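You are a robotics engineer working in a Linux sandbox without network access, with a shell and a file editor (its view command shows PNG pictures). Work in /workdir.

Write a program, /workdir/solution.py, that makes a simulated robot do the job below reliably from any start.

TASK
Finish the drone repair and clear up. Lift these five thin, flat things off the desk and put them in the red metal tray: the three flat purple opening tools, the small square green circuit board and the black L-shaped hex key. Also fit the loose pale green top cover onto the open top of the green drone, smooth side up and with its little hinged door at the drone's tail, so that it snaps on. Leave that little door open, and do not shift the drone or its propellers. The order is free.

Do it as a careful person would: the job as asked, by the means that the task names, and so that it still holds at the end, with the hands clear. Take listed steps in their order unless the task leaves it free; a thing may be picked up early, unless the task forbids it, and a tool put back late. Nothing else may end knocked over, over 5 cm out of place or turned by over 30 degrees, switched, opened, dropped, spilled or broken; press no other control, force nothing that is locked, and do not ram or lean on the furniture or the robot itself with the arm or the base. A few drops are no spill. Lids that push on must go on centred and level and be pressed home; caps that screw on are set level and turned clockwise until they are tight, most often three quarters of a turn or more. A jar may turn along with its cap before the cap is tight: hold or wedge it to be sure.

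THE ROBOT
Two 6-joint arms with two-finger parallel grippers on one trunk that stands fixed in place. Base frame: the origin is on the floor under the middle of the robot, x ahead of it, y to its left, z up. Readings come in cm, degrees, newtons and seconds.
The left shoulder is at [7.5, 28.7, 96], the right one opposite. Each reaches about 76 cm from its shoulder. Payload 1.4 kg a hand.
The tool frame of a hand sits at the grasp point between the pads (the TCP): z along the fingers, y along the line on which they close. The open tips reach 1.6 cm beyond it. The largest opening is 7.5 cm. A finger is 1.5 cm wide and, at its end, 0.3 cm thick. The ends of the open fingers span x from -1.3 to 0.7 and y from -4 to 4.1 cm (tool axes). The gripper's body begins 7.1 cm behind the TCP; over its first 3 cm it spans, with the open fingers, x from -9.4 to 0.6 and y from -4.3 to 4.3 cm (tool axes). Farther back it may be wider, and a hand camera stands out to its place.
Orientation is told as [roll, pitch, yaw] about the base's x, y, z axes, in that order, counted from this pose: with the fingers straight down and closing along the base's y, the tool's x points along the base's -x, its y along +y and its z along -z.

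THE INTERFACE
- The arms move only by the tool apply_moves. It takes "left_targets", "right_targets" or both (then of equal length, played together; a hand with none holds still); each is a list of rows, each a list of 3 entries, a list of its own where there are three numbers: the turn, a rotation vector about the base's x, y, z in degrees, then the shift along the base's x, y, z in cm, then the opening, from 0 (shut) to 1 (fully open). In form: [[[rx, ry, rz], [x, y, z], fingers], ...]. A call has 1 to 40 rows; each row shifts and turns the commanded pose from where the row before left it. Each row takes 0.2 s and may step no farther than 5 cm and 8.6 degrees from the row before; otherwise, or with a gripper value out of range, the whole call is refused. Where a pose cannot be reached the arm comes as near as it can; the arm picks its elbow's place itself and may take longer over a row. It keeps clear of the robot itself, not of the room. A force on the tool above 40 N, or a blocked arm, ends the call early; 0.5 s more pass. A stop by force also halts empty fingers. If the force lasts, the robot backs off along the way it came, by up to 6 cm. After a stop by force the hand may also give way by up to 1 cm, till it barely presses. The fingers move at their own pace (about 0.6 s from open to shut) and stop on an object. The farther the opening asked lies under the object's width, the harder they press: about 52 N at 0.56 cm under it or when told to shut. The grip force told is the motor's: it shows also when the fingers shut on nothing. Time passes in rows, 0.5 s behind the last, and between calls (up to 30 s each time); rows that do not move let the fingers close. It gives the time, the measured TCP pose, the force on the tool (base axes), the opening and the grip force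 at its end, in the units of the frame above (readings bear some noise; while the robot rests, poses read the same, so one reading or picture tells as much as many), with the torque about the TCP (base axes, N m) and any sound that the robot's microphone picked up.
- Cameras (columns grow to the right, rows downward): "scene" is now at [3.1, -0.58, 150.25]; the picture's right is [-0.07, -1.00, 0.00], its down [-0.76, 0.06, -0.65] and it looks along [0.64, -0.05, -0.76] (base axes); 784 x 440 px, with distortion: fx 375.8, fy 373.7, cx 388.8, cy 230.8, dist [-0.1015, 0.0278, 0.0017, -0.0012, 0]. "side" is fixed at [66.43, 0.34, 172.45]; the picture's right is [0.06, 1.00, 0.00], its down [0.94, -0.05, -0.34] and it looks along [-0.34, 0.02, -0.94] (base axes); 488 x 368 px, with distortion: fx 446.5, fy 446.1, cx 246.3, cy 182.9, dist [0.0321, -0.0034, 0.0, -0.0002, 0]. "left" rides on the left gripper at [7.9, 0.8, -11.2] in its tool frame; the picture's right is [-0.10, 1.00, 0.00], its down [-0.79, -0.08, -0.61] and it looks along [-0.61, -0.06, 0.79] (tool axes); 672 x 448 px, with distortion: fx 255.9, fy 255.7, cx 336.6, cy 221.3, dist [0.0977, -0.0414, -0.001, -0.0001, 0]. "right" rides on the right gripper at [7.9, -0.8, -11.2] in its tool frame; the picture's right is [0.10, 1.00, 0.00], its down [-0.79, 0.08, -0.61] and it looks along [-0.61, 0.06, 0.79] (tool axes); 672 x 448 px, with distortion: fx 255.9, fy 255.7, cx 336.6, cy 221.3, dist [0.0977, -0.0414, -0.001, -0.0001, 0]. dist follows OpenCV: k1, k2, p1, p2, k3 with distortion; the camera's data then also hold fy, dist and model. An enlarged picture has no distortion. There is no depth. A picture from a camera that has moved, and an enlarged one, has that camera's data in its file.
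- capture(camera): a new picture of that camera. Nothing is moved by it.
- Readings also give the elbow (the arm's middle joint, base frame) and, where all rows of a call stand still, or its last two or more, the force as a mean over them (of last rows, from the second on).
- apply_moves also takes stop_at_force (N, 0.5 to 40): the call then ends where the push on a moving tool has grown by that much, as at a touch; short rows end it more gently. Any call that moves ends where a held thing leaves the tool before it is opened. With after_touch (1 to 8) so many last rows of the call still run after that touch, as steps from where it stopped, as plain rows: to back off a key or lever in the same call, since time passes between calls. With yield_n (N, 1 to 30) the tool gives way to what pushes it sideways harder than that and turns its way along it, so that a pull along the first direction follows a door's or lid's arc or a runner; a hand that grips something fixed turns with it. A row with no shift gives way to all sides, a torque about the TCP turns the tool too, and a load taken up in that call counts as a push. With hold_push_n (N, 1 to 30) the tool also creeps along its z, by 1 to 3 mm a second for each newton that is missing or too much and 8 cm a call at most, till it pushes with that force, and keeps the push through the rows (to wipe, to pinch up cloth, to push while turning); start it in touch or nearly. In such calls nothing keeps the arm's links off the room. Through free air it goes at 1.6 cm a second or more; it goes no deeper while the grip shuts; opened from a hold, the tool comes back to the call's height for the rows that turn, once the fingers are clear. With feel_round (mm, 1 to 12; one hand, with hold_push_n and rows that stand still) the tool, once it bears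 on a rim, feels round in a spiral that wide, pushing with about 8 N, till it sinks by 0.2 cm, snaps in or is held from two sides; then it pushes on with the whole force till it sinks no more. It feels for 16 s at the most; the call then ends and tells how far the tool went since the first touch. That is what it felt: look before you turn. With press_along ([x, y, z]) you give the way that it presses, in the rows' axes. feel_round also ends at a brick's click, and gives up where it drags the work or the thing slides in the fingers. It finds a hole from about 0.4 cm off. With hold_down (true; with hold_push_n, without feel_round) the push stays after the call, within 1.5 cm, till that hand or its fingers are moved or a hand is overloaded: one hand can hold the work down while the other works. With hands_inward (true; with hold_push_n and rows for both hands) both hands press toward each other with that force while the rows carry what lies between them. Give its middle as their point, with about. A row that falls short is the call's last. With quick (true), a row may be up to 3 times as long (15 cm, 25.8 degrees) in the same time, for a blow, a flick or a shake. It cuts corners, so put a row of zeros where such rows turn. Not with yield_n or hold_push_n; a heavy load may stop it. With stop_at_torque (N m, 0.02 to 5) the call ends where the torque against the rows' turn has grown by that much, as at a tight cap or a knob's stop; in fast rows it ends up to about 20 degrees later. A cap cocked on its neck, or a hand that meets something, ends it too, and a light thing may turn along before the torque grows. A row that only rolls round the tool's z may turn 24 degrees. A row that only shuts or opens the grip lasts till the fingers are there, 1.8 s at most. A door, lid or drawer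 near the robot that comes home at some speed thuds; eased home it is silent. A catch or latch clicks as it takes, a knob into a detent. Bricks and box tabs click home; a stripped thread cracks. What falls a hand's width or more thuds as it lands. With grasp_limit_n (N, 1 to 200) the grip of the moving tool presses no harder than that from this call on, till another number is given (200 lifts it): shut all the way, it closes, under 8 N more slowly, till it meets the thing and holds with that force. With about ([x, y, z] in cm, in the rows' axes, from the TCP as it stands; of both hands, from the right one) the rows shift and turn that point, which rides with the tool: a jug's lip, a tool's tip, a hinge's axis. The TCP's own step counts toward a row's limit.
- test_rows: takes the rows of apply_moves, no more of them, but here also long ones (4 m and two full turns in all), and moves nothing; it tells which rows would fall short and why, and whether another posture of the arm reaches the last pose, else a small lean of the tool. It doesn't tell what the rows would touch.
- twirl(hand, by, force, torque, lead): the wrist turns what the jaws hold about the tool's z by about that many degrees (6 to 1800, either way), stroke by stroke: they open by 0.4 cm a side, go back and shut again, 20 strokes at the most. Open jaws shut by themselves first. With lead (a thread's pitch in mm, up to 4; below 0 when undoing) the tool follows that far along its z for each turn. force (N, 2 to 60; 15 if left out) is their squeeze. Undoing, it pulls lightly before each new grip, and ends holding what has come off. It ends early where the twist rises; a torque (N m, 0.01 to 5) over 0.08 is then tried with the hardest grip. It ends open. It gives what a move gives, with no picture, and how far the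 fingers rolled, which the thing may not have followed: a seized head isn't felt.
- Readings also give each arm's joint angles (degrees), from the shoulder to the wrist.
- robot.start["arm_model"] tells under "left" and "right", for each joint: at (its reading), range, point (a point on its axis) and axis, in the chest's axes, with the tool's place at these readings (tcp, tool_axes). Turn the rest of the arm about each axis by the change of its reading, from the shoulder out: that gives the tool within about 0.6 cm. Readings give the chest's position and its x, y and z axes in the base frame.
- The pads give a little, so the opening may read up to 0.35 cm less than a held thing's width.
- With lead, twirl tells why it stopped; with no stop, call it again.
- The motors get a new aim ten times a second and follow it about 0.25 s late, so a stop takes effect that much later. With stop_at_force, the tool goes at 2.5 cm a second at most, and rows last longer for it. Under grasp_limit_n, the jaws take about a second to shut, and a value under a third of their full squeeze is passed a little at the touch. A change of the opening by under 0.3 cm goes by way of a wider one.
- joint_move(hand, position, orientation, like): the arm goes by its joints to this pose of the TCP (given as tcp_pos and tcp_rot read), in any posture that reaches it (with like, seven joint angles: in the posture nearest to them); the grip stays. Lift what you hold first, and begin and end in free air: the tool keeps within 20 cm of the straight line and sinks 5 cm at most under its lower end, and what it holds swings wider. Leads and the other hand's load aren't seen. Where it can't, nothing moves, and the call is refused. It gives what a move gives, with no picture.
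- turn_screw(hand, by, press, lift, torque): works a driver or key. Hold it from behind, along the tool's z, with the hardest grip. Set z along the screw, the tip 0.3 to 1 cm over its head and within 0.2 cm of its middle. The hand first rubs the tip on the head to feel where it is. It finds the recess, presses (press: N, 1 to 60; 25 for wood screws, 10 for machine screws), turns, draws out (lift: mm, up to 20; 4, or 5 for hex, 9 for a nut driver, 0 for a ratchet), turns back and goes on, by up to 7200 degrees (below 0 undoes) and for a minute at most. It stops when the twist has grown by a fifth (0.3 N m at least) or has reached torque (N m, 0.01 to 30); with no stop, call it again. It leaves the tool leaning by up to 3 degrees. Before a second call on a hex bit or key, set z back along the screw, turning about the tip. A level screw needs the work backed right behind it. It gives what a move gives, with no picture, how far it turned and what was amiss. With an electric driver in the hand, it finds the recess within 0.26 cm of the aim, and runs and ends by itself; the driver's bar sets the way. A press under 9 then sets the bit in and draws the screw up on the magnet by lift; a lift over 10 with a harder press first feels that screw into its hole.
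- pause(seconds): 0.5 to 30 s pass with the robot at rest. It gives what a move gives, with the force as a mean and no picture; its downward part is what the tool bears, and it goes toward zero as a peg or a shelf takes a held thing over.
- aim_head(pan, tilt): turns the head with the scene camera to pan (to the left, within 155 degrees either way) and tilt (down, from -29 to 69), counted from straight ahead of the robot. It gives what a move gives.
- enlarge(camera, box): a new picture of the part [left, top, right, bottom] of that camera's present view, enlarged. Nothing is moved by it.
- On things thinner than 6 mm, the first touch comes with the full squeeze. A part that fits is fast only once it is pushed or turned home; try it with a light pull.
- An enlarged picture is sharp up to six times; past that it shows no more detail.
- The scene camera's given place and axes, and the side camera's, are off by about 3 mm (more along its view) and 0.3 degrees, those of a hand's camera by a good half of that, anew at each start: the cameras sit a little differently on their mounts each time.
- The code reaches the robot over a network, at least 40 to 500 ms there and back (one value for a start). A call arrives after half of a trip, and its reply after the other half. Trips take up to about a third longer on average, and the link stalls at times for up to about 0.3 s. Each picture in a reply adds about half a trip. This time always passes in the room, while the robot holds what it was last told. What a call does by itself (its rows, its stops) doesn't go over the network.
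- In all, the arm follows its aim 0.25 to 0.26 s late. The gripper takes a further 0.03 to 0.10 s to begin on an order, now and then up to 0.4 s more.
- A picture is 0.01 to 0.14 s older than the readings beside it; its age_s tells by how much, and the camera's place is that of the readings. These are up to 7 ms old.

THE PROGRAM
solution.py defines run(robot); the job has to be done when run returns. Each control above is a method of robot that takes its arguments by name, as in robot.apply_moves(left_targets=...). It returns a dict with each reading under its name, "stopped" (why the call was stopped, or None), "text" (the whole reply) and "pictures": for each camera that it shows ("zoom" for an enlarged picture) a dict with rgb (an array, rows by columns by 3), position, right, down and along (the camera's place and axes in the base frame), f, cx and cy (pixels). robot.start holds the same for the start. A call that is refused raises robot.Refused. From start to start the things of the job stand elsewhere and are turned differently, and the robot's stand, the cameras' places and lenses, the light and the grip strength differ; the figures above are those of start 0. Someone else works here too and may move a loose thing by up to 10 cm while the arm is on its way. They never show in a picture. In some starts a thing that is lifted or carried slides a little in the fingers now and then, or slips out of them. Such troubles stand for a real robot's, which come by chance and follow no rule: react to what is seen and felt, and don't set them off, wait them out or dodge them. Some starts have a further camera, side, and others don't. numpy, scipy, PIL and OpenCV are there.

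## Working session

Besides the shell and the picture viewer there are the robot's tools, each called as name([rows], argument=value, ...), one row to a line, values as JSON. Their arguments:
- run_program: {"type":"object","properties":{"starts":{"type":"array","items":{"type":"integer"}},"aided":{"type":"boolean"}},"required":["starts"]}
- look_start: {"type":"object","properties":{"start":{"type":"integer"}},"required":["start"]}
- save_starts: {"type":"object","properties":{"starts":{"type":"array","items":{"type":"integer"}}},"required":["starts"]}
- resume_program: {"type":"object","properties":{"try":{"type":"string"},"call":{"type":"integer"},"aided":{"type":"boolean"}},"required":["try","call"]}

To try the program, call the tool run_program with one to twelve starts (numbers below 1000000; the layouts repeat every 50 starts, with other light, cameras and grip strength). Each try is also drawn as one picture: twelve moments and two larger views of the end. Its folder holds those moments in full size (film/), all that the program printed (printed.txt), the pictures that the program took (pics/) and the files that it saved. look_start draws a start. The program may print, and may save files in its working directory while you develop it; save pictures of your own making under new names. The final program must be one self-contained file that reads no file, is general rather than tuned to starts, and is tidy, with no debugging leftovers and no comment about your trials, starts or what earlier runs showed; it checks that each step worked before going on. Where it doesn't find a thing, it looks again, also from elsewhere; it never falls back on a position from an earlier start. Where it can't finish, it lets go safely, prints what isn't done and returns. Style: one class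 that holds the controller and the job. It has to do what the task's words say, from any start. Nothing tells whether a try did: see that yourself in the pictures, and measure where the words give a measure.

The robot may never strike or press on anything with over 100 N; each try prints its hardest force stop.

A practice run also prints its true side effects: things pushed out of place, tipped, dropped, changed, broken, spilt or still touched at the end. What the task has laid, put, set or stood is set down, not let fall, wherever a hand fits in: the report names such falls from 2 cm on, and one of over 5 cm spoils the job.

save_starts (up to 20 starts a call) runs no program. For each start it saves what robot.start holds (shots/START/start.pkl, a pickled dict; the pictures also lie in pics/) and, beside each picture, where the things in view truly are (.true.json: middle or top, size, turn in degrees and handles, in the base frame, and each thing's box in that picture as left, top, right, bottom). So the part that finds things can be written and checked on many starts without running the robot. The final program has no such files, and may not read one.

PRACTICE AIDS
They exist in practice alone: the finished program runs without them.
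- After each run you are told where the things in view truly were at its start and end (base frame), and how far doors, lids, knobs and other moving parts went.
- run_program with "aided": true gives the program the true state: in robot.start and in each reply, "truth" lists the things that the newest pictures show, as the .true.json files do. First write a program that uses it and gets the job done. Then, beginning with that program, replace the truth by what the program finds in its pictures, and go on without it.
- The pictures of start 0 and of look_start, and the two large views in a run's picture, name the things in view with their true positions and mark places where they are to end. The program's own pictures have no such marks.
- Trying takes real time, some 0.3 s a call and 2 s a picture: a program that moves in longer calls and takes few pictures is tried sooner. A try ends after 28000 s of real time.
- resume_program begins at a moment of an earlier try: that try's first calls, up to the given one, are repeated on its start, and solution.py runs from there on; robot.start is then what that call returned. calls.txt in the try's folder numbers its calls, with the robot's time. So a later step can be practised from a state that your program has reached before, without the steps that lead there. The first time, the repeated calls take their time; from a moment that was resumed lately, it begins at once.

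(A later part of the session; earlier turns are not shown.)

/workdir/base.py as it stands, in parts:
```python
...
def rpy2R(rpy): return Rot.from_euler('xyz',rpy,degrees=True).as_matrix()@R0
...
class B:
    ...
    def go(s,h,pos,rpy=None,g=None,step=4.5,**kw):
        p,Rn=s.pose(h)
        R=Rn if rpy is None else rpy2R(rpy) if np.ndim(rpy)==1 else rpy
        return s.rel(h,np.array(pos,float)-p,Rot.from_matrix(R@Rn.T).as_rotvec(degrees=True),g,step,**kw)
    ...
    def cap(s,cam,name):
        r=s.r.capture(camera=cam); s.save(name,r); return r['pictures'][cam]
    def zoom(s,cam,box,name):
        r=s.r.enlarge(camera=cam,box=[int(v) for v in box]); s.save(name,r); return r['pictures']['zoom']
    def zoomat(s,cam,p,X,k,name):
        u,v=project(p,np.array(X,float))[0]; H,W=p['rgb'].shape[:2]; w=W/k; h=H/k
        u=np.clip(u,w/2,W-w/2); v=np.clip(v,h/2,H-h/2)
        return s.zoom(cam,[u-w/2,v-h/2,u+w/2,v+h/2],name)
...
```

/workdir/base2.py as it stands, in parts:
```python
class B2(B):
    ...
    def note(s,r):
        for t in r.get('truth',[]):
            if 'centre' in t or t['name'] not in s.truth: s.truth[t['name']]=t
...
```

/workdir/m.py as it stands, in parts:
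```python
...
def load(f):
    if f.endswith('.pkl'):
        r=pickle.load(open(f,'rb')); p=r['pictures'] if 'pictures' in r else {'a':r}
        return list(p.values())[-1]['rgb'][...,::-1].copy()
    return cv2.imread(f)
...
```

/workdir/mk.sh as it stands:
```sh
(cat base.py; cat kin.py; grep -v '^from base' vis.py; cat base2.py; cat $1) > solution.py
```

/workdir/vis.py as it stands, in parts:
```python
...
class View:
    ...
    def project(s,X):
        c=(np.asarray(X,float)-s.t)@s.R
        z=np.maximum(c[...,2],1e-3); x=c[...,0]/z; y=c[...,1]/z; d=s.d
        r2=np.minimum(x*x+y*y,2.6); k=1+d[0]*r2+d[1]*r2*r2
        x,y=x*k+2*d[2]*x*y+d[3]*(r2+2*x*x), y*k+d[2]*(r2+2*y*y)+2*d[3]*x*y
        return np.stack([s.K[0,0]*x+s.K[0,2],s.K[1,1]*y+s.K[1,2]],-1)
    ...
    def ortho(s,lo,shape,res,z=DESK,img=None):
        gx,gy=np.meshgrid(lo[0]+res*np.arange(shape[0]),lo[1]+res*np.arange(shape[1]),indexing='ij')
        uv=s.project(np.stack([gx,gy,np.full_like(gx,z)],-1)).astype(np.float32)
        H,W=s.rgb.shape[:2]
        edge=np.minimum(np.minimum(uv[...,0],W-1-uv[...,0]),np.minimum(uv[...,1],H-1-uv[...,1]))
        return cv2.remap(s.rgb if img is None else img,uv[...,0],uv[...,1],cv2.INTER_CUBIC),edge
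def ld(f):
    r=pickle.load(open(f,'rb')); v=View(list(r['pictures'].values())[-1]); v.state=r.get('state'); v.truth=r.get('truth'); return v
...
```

View /workdir/tmp/m.png

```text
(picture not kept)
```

```bash
cd /workdir; cat > geo.py <<'E'
from vis import *
import os
def ldp(f):
    v=ld(f); pf=f[:-4]+'.pose'
    if os.path.exists(pf): v.R,v.t=pickle.load(open(pf,'rb'))[:2]
    v.name=os.path.basename(f)[:-4]
    return v
def framed(v,c,yaw):
    import copy
    w=copy.copy(v); Rz=Rot.from_euler('z',yaw,degrees=True).as_matrix()
    w.R=Rz.T@v.R; w.t=Rz.T@(v.t-[c[0],c[1],75]); return w
def gridded(im,lo,res,step=1):
    im=np.ascontiguousarray(im.transpose(1,0,2)[::-1,:,::-1]); H,W=im.shape[:2]
    for x in np.arange(np.ceil(lo[0]),lo[0]+W*res,step):
        u=int(round((x-lo[0])/res)); cv2.putText(im,'%d'%x,(u+2,H-4),0,0.4,(0,255,255),1)
        for y in np.arange(np.ceil(lo[1]),lo[1]+H*res,step):
            w=int(round(H-1-(y-lo[1])/res)); cv2.drawMarker(im,(u,w),(0,255,255),cv2.MARKER_CROSS,5)
    for y in np.arange(np.ceil(lo[1]),lo[1]+H*res,step):
        cv2.putText(im,'%d'%y,(2,int(H-1-(y-lo[1])/res)-2),0,0.4,(0,255,255),1)
    return im
E
python3 - <<'E'
from geo import *
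d='runs/005_start16/'
vs=[ldp(d+n+'.pkl') for n in ['hdrone','dz_-45_0','dz_0_-15','dz_45_0','dz_90_0','dz_90_25']]
vs=[framed(v,(40.3,12.0),-62) for v in vs]
lo=np.array([-8.,-5]); res=0.02; sh=(800,500)
zs=np.arange(1.0,5.5,0.05); costs=[]; ims=[]
for z in zs:
    st=[];ms=[]
    for v in vs:
        im,e=v.ortho(lo,sh,res,z); g=np.log(cv2.cvtColor(im,cv2.COLOR_RGB2GRAY).astype(np.float32)+10)
        g=cv2.GaussianBlur(g,(0,0),1.2)-cv2.GaussianBlur(g,(0,0),6); g/=np.sqrt(cv2.GaussianBlur(g*g,(0,0),7))+0.03
        st.append(g*(e>3)); ms.append(e>3)
    st=np.array(st); n=np.sum(ms,0)
    c=(st.sum(0)**2-(st**2).sum(0))/np.maximum(n*(n-1),6)
    costs.append(cv2.GaussianBlur(c.astype(np.float32),(0,0),6))
costs=np.array(costs); Z=zs[costs.argmax(0)]; conf=costs.max(0)
gx,gy=np.meshgrid(lo[0]+res*np.arange(sh[0]),lo[1]+res*np.arange(sh[1]),indexing='ij')
X=np.stack([gx,gy,Z],-1); cols=[]
for v in vs:
    uv=v.project(X).astype(np.float32); c=cv2.remap(v.rgb.astype(np.float32),uv[...,0],uv[...,1],cv2.INTER_LINEAR,borderValue=(np.nan,)*3); cols.append(c/np.nanmean(v.rgb)*80)
col=np.nan_to_num(np.nanmedian(cols,0)).clip(0,255).astype(np.uint8)
zc=cv2.applyColorMap(((Z-2)/3*255).clip(0,255).astype(np.uint8),cv2.COLORMAP_TURBO)[...,::-1]*(conf>0.2)[...,None].astype(np.uint8)
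np.savez('tmp/drone_mvs.npz',Z=Z,conf=conf,col=col)
a=gridded(col,lo,res); b=gridded(zc,lo,res)
cv2.imwrite('tmp/m.png',cv2.resize(np.vstack([a,b]),None,fx=1.5,fy=1.5,interpolation=cv2.INTER_CUBIC))
for x,y in [(0,0),(-3,0),(6.8,0),(5.5,2.4),(3.5,2.8),(2.2,2.6),(-1,2.1),(-1,-2.1),(-4.5,3.2),(-4.5,-3.2),(-5.2,0),(-6.8,0)]:
    i,j=((np.array([x,y])-lo)/res).astype(int); print(x,y,Z[i,j].round(2),conf[i,j].round(2))
E
```

```text
0 0 2.2 0.07
-3 0 3.2 0.3
6.8 0 3.6 0.62
5.5 2.4 2.7 0.31
3.5 2.8 1.75 0.41
2.2 2.6 3.6 0.15
-1 2.1 4.75 0.02
-1 -2.1 3.1 0.63
-4.5 3.2 2.9 0.38
-4.5 -3.2 2.8 0.71
-5.2 0 3.15 0.4
-6.8 0 1.0 0.19
```

View /workdir/tmp/m.png

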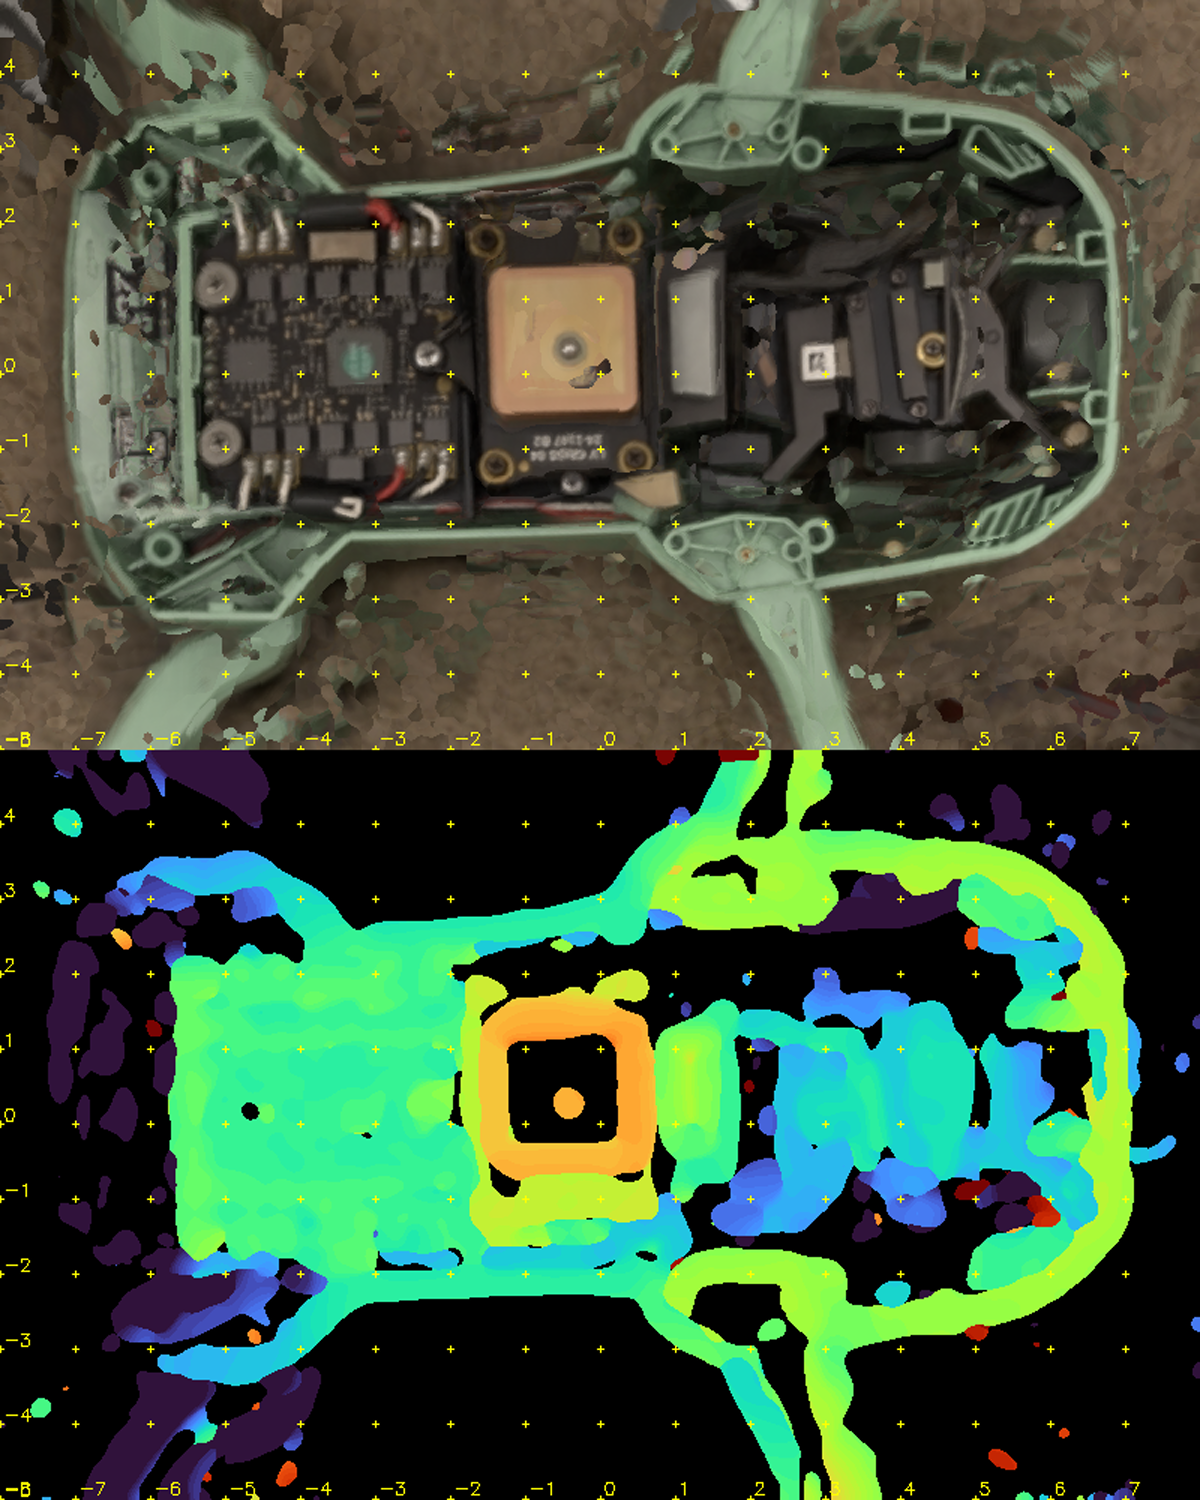

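```bash
cd /workdir; python3 - <<'E'
from geo import *
d='runs/005_start16/'
fs=sorted(glob.glob(d+'cz_*.pkl')+glob.glob(d+'c_*.pkl'))+[d+'hcover.pkl']
vs=[framed(ldp(f),(42.4,30.4),-90) for f in fs]
lo=np.array([-9.,-5]); res=0.02; sh=(850,500)
out=[]
for n in ['cz_0_15','cz_-90_25','cz_90_25','cz_0_-35']:
    v=[v for v in vs if v.name==n][0]
    out.append(gridded(v.ortho(lo,sh,res,0.5)[0],lo,res))
cv2.imwrite('tmp/m.png',np.vstack([np.hstack(out[:2]),np.hstack(out[2:])]))
res=0.05; sh=(340,200); zs=np.arange(0,2.5,0.04); occ=[]
def notgreen(v):
    f=cv2.GaussianBlur(v.rgb.astype(np.float32),(0,0),0.7)+4
    return ((f[...,1]/f[...,0]<0.97)&(f[...,2]/f[...,0]<0.8)&(f[...,0]>35)).astype(np.float32)
ng=[notgreen(v) for v in vs]
for z in zs:
    s=0
    for v,m in zip(vs,ng):
        im,e=v.ortho(lo,sh,res,z,img=m); s=s+np.clip(im,0,1)*(e>1)
    occ.append(s<1.5)
occ=np.array(occ)
top=np.where(occ.any(0),zs[len(zs)-1-occ[::-1].argmax(0)],0); bot=np.where(occ.any(0),zs[occ.argmax(0)],0)
col=lambda Z: cv2.resize(cv2.applyColorMap((Z/2.5*255).astype(np.uint8),cv2.COLORMAP_TURBO)[...,::-1],None,fx=2.5,fy=2.5,interpolation=cv2.INTER_NEAREST)
cv2.imwrite('tmp/m2.png',np.hstack([gridded(col(top),lo,0.02),gridded(col(bot),lo,0.02)]))
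E
```

```text
(no output)
```

View /workdir/tmp/m.png

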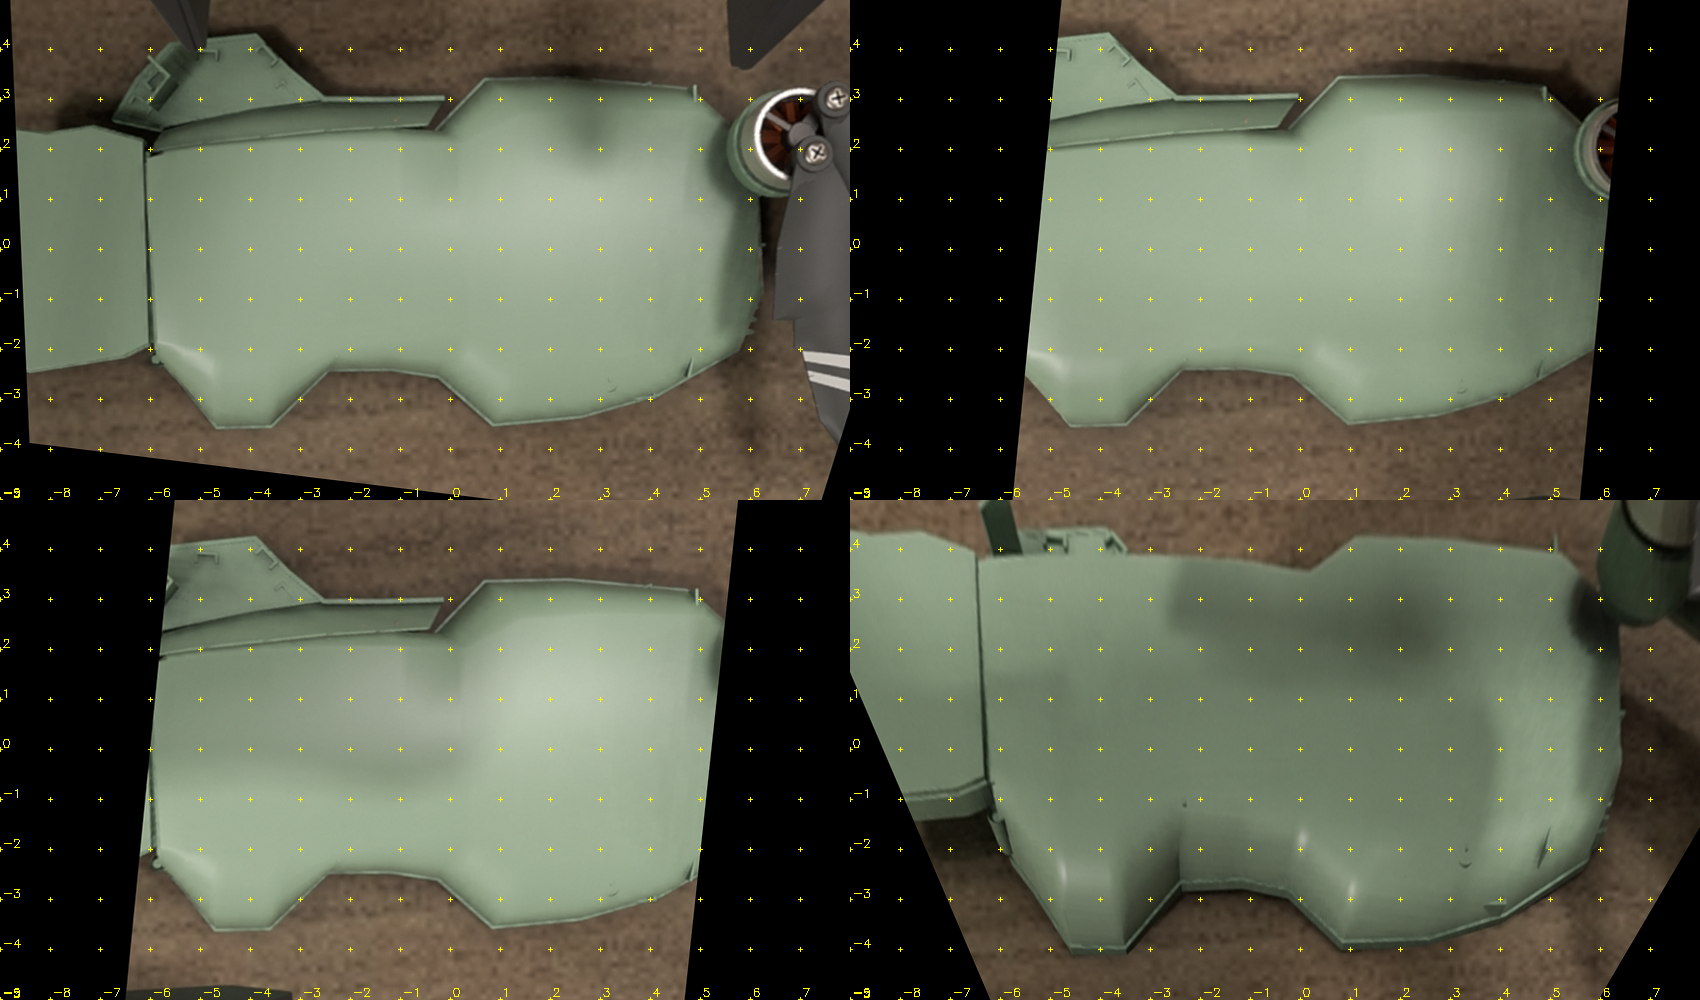

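View /workdir/tmp/m2.png

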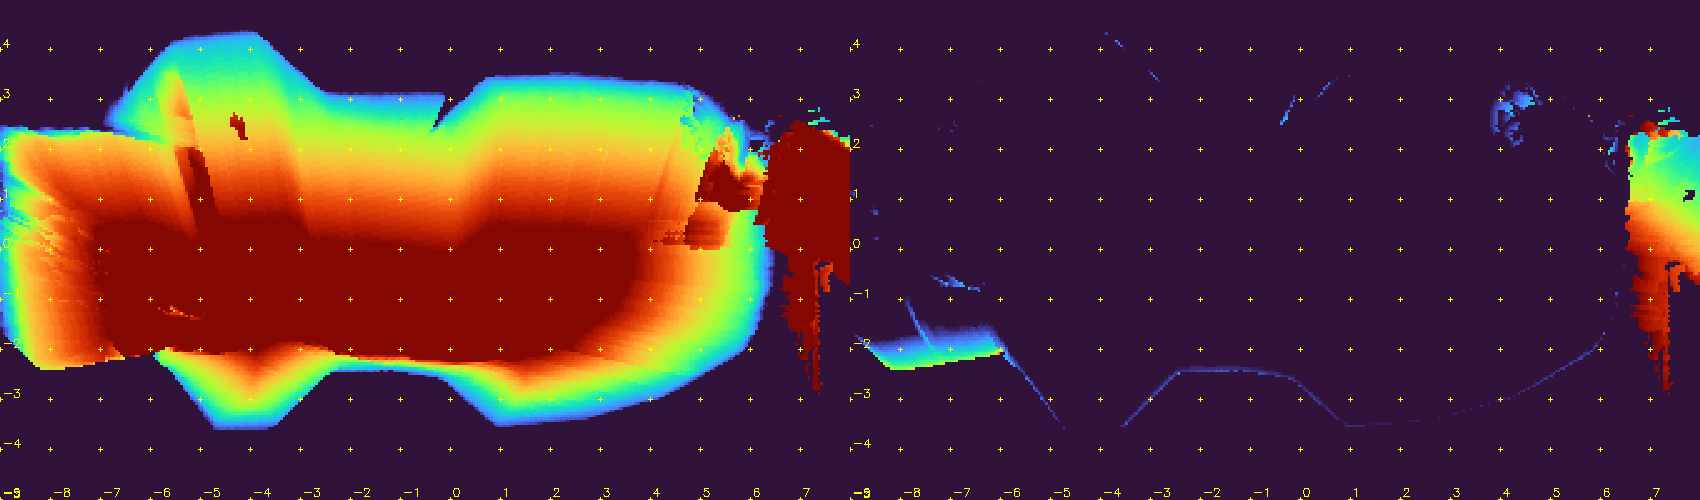

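```bash
cd /workdir; python3 - <<'E'
from geo import *
d='runs/004_start0/'
# tool-frame view of own fingers
def toolview(v,h):
    import copy
    p=np.array(v.state[h+'_tcp_pos']); R=rpy2R(v.state[h+'_tcp_rot']); w=copy.copy(v); w.R=R.T@v.R; w.t=R.T@(v.t-p); return w
crops=[]
for g in (100,75,50,25,0):
    v=toolview(ld(d+f'g{g}.pkl'),'right'); w=v.state['right_grip_width']
    print(g,w,v.t.round(2),v.R.round(3).T.tolist() if g==100 else '')
    for s in(-1,1):
        u=v.project([0.5,s*w/2,1.6]).round().astype(int)
        c=cv2.resize((v.rgb[u[1]-40:u[1]+60,u[0]-45:u[0]+45,::-1]*1.6).clip(0,255).astype(np.uint8),None,fx=4,fy=4,interpolation=cv2.INTER_CUBIC)
        for P,col in (([0.5,s*w/2,1.6],(0,255,255)),([-0.5,s*w/2,1.6],(255,255,0)),([0.6,s*w/2,0],(0,0,255)),([0.5,s*(w/2+.3),1.6],(0,255,0))):
            q=((v.project(P)-u+[45,40]+.5)*4).astype(int); cv2.circle(c,tuple(map(int,q)),2,col,-1)
        crops.append(c)
top=np.vstack([np.hstack(crops[0::2]),np.hstack(crops[1::2])])
# side view of right finger from left camera, in right tool frame
out=[]
for k in (0,2,3):
    v=toolview(ld(d+f'fz{k}.pkl'),'right'); w=v.state['right_grip_width']; print(k,v.t.round(1))
    a,b=np.meshgrid(np.arange(-10,5,0.025) if k==0 else np.arange(-7.5,7.5,0.025),np.arange(-9,3,0.025))
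    X=np.stack([a,np.full_like(a,w/2),b],-1) if k==0 else np.stack([np.zeros_like(a),a,b],-1)
    uv=v.project(X).astype(np.float32); im=(cv2.remap(v.rgb,uv[...,0],uv[...,1],cv2.INTER_CUBIC)[...,::-1]*1.8).clip(0,255).astype(np.uint8).copy()
    for x in range(-10,8):
        for z in range(-9,3):
            cv2.drawMarker(im,(int((x-a[0,0])/0.025),int((z+9)/0.025)),(0,0,255) if x==0 or z==0 else (0,255,255),cv2.MARKER_CROSS,5)
    out.append(im)
cv2.imwrite('tmp/m.png',np.vstack([top,np.hstack(out)]))
E
grep -l "top cover" shots/*/pics/*.true.json | head; grep -l goal shots/*/pics/*.true.json | head -3
```

```text
100 7.51 [  7.89  -0.81 -11.28] [[0.098, 0.995, 0.001], [-0.787, 0.078, -0.612], [-0.609, 0.06, 0.791]]
75 5.6 [  7.86  -0.82 -11.28] 
50 3.79 [  7.86  -0.81 -11.28] 
25 1.88 [  7.85  -0.81 -11.28] 
0 0.0 [  7.85  -0.81 -11.28] 
0 [-1.  38.  -2.6]
2 [-37.8  -1.1  -3.3]
3 [-37.9  -1.2  -2.4]
```

View /workdir/tmp/m.png

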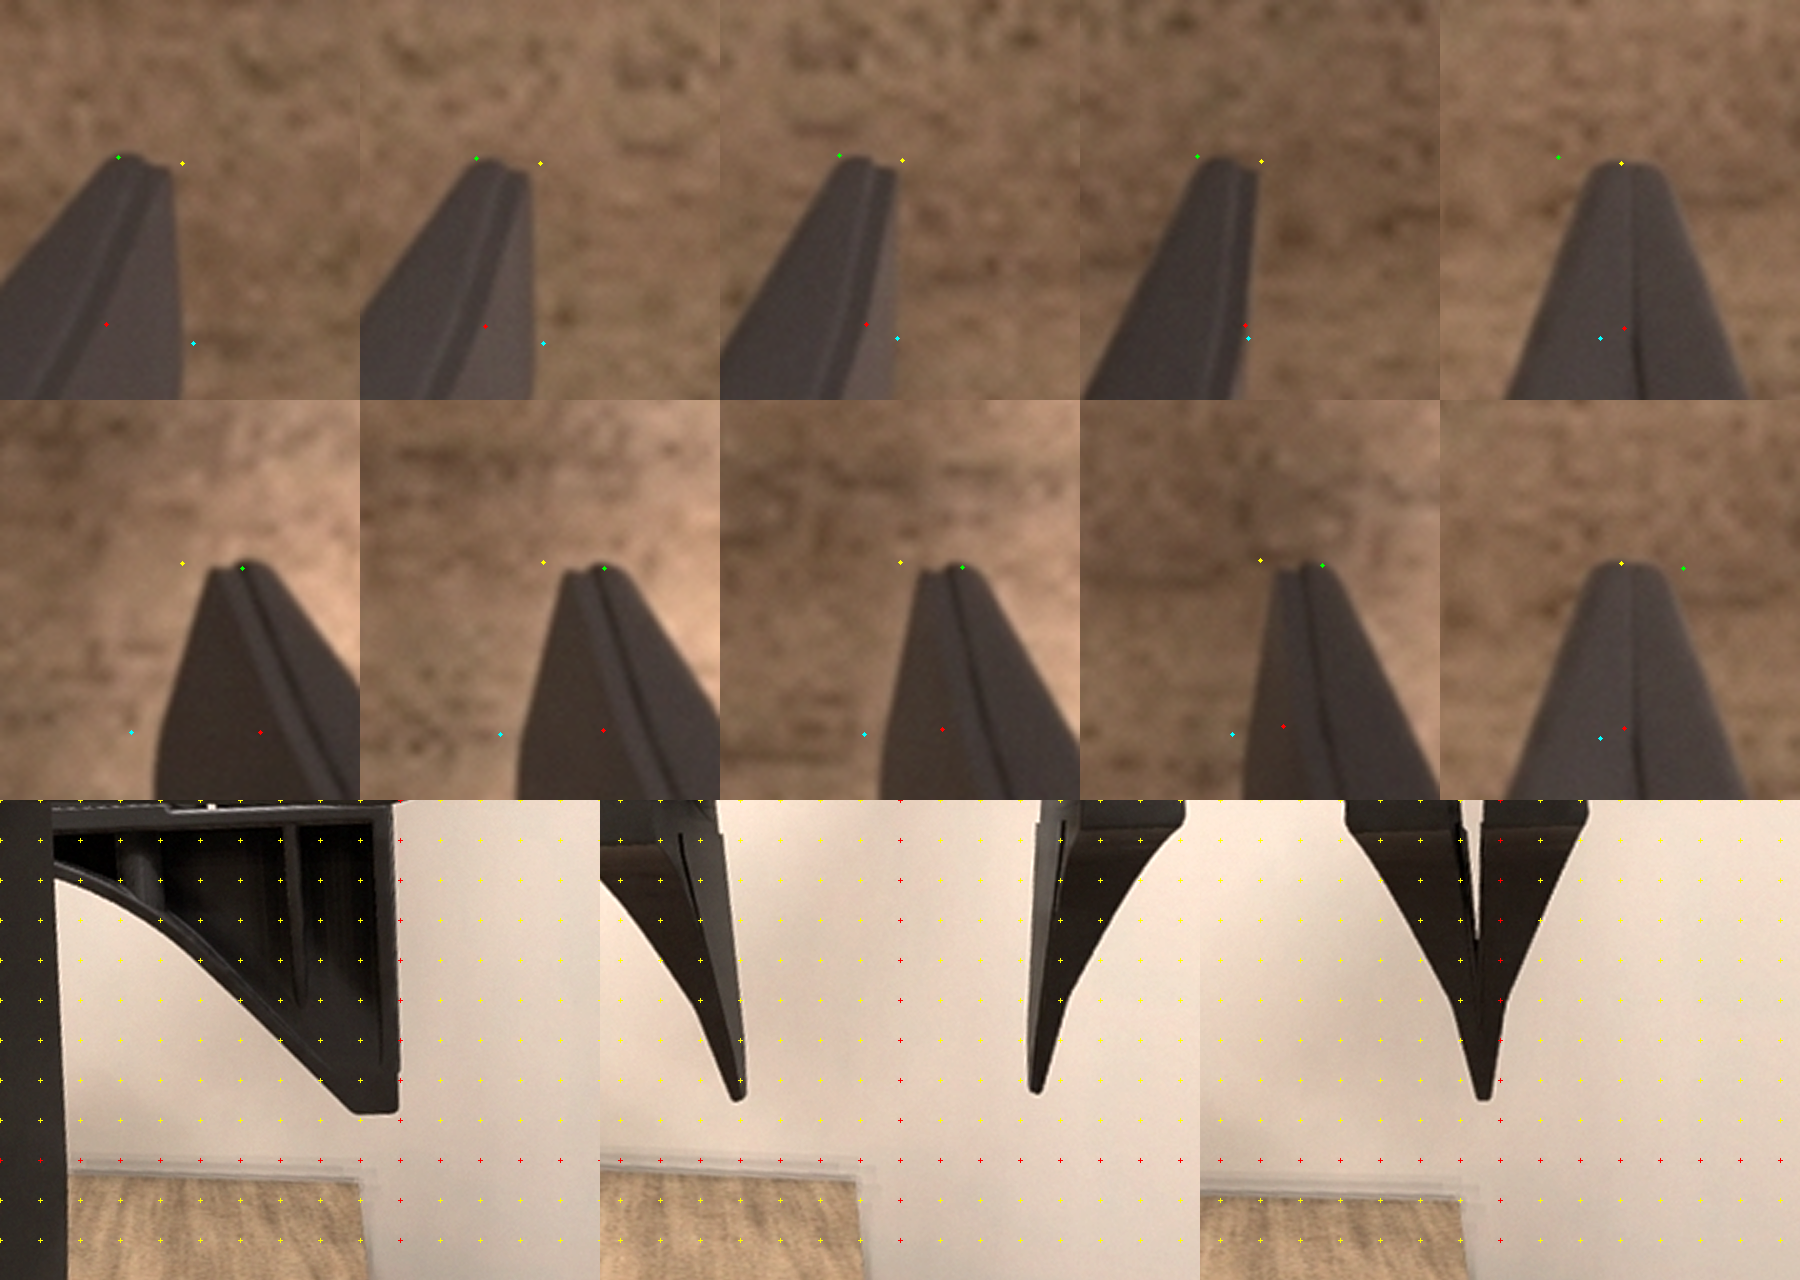

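```bash
cd /workdir; cat > x4.py <<'E'
def run(robot):
    b=B2(robot); b.show=lambda h:None
    b.note(robot.start)
    b.go('left',[20,47,100],[0,0,0]); b.go('right',[20,-47,100],[0,0,0])
    b.st=robot.aim_head(pan=0,tilt=58)
    p=b.scene=b.cap('scene','scene')
    for i,(x0,x1) in enumerate(((25,48),(46,72))):
        for j,y in enumerate((-41,-14,14,41)):
            uv=project(p,np.array([[x,y+d,75.] for x in(x0,x1) for d in(-15,15)]))
            b.zoom('scene',[*np.maximum(uv.min(0),0),*np.minimum(uv.max(0),[784,440])],f'map_{i}_{j}')
    D=np.array(b.truth['camera drone']['centre'])
    b.zoomat('scene',p,D+[0,0,1],6,'hdrone')
    C=np.array(b.truth['drone top cover']['centre']) if 'drone top cover' in b.truth else D+[0,20,0]
    b.zoomat('scene',p,C,6,'hcover')
    t=b.truth['red battery tray']
    b.zoomat('scene',p,t.get('centre',t.get('top')),6,'htray')
    pickle.dump(b.truth,open('truth.pkl','wb'))
E
sh mk.sh x4.py
```

```text
(no output)
```

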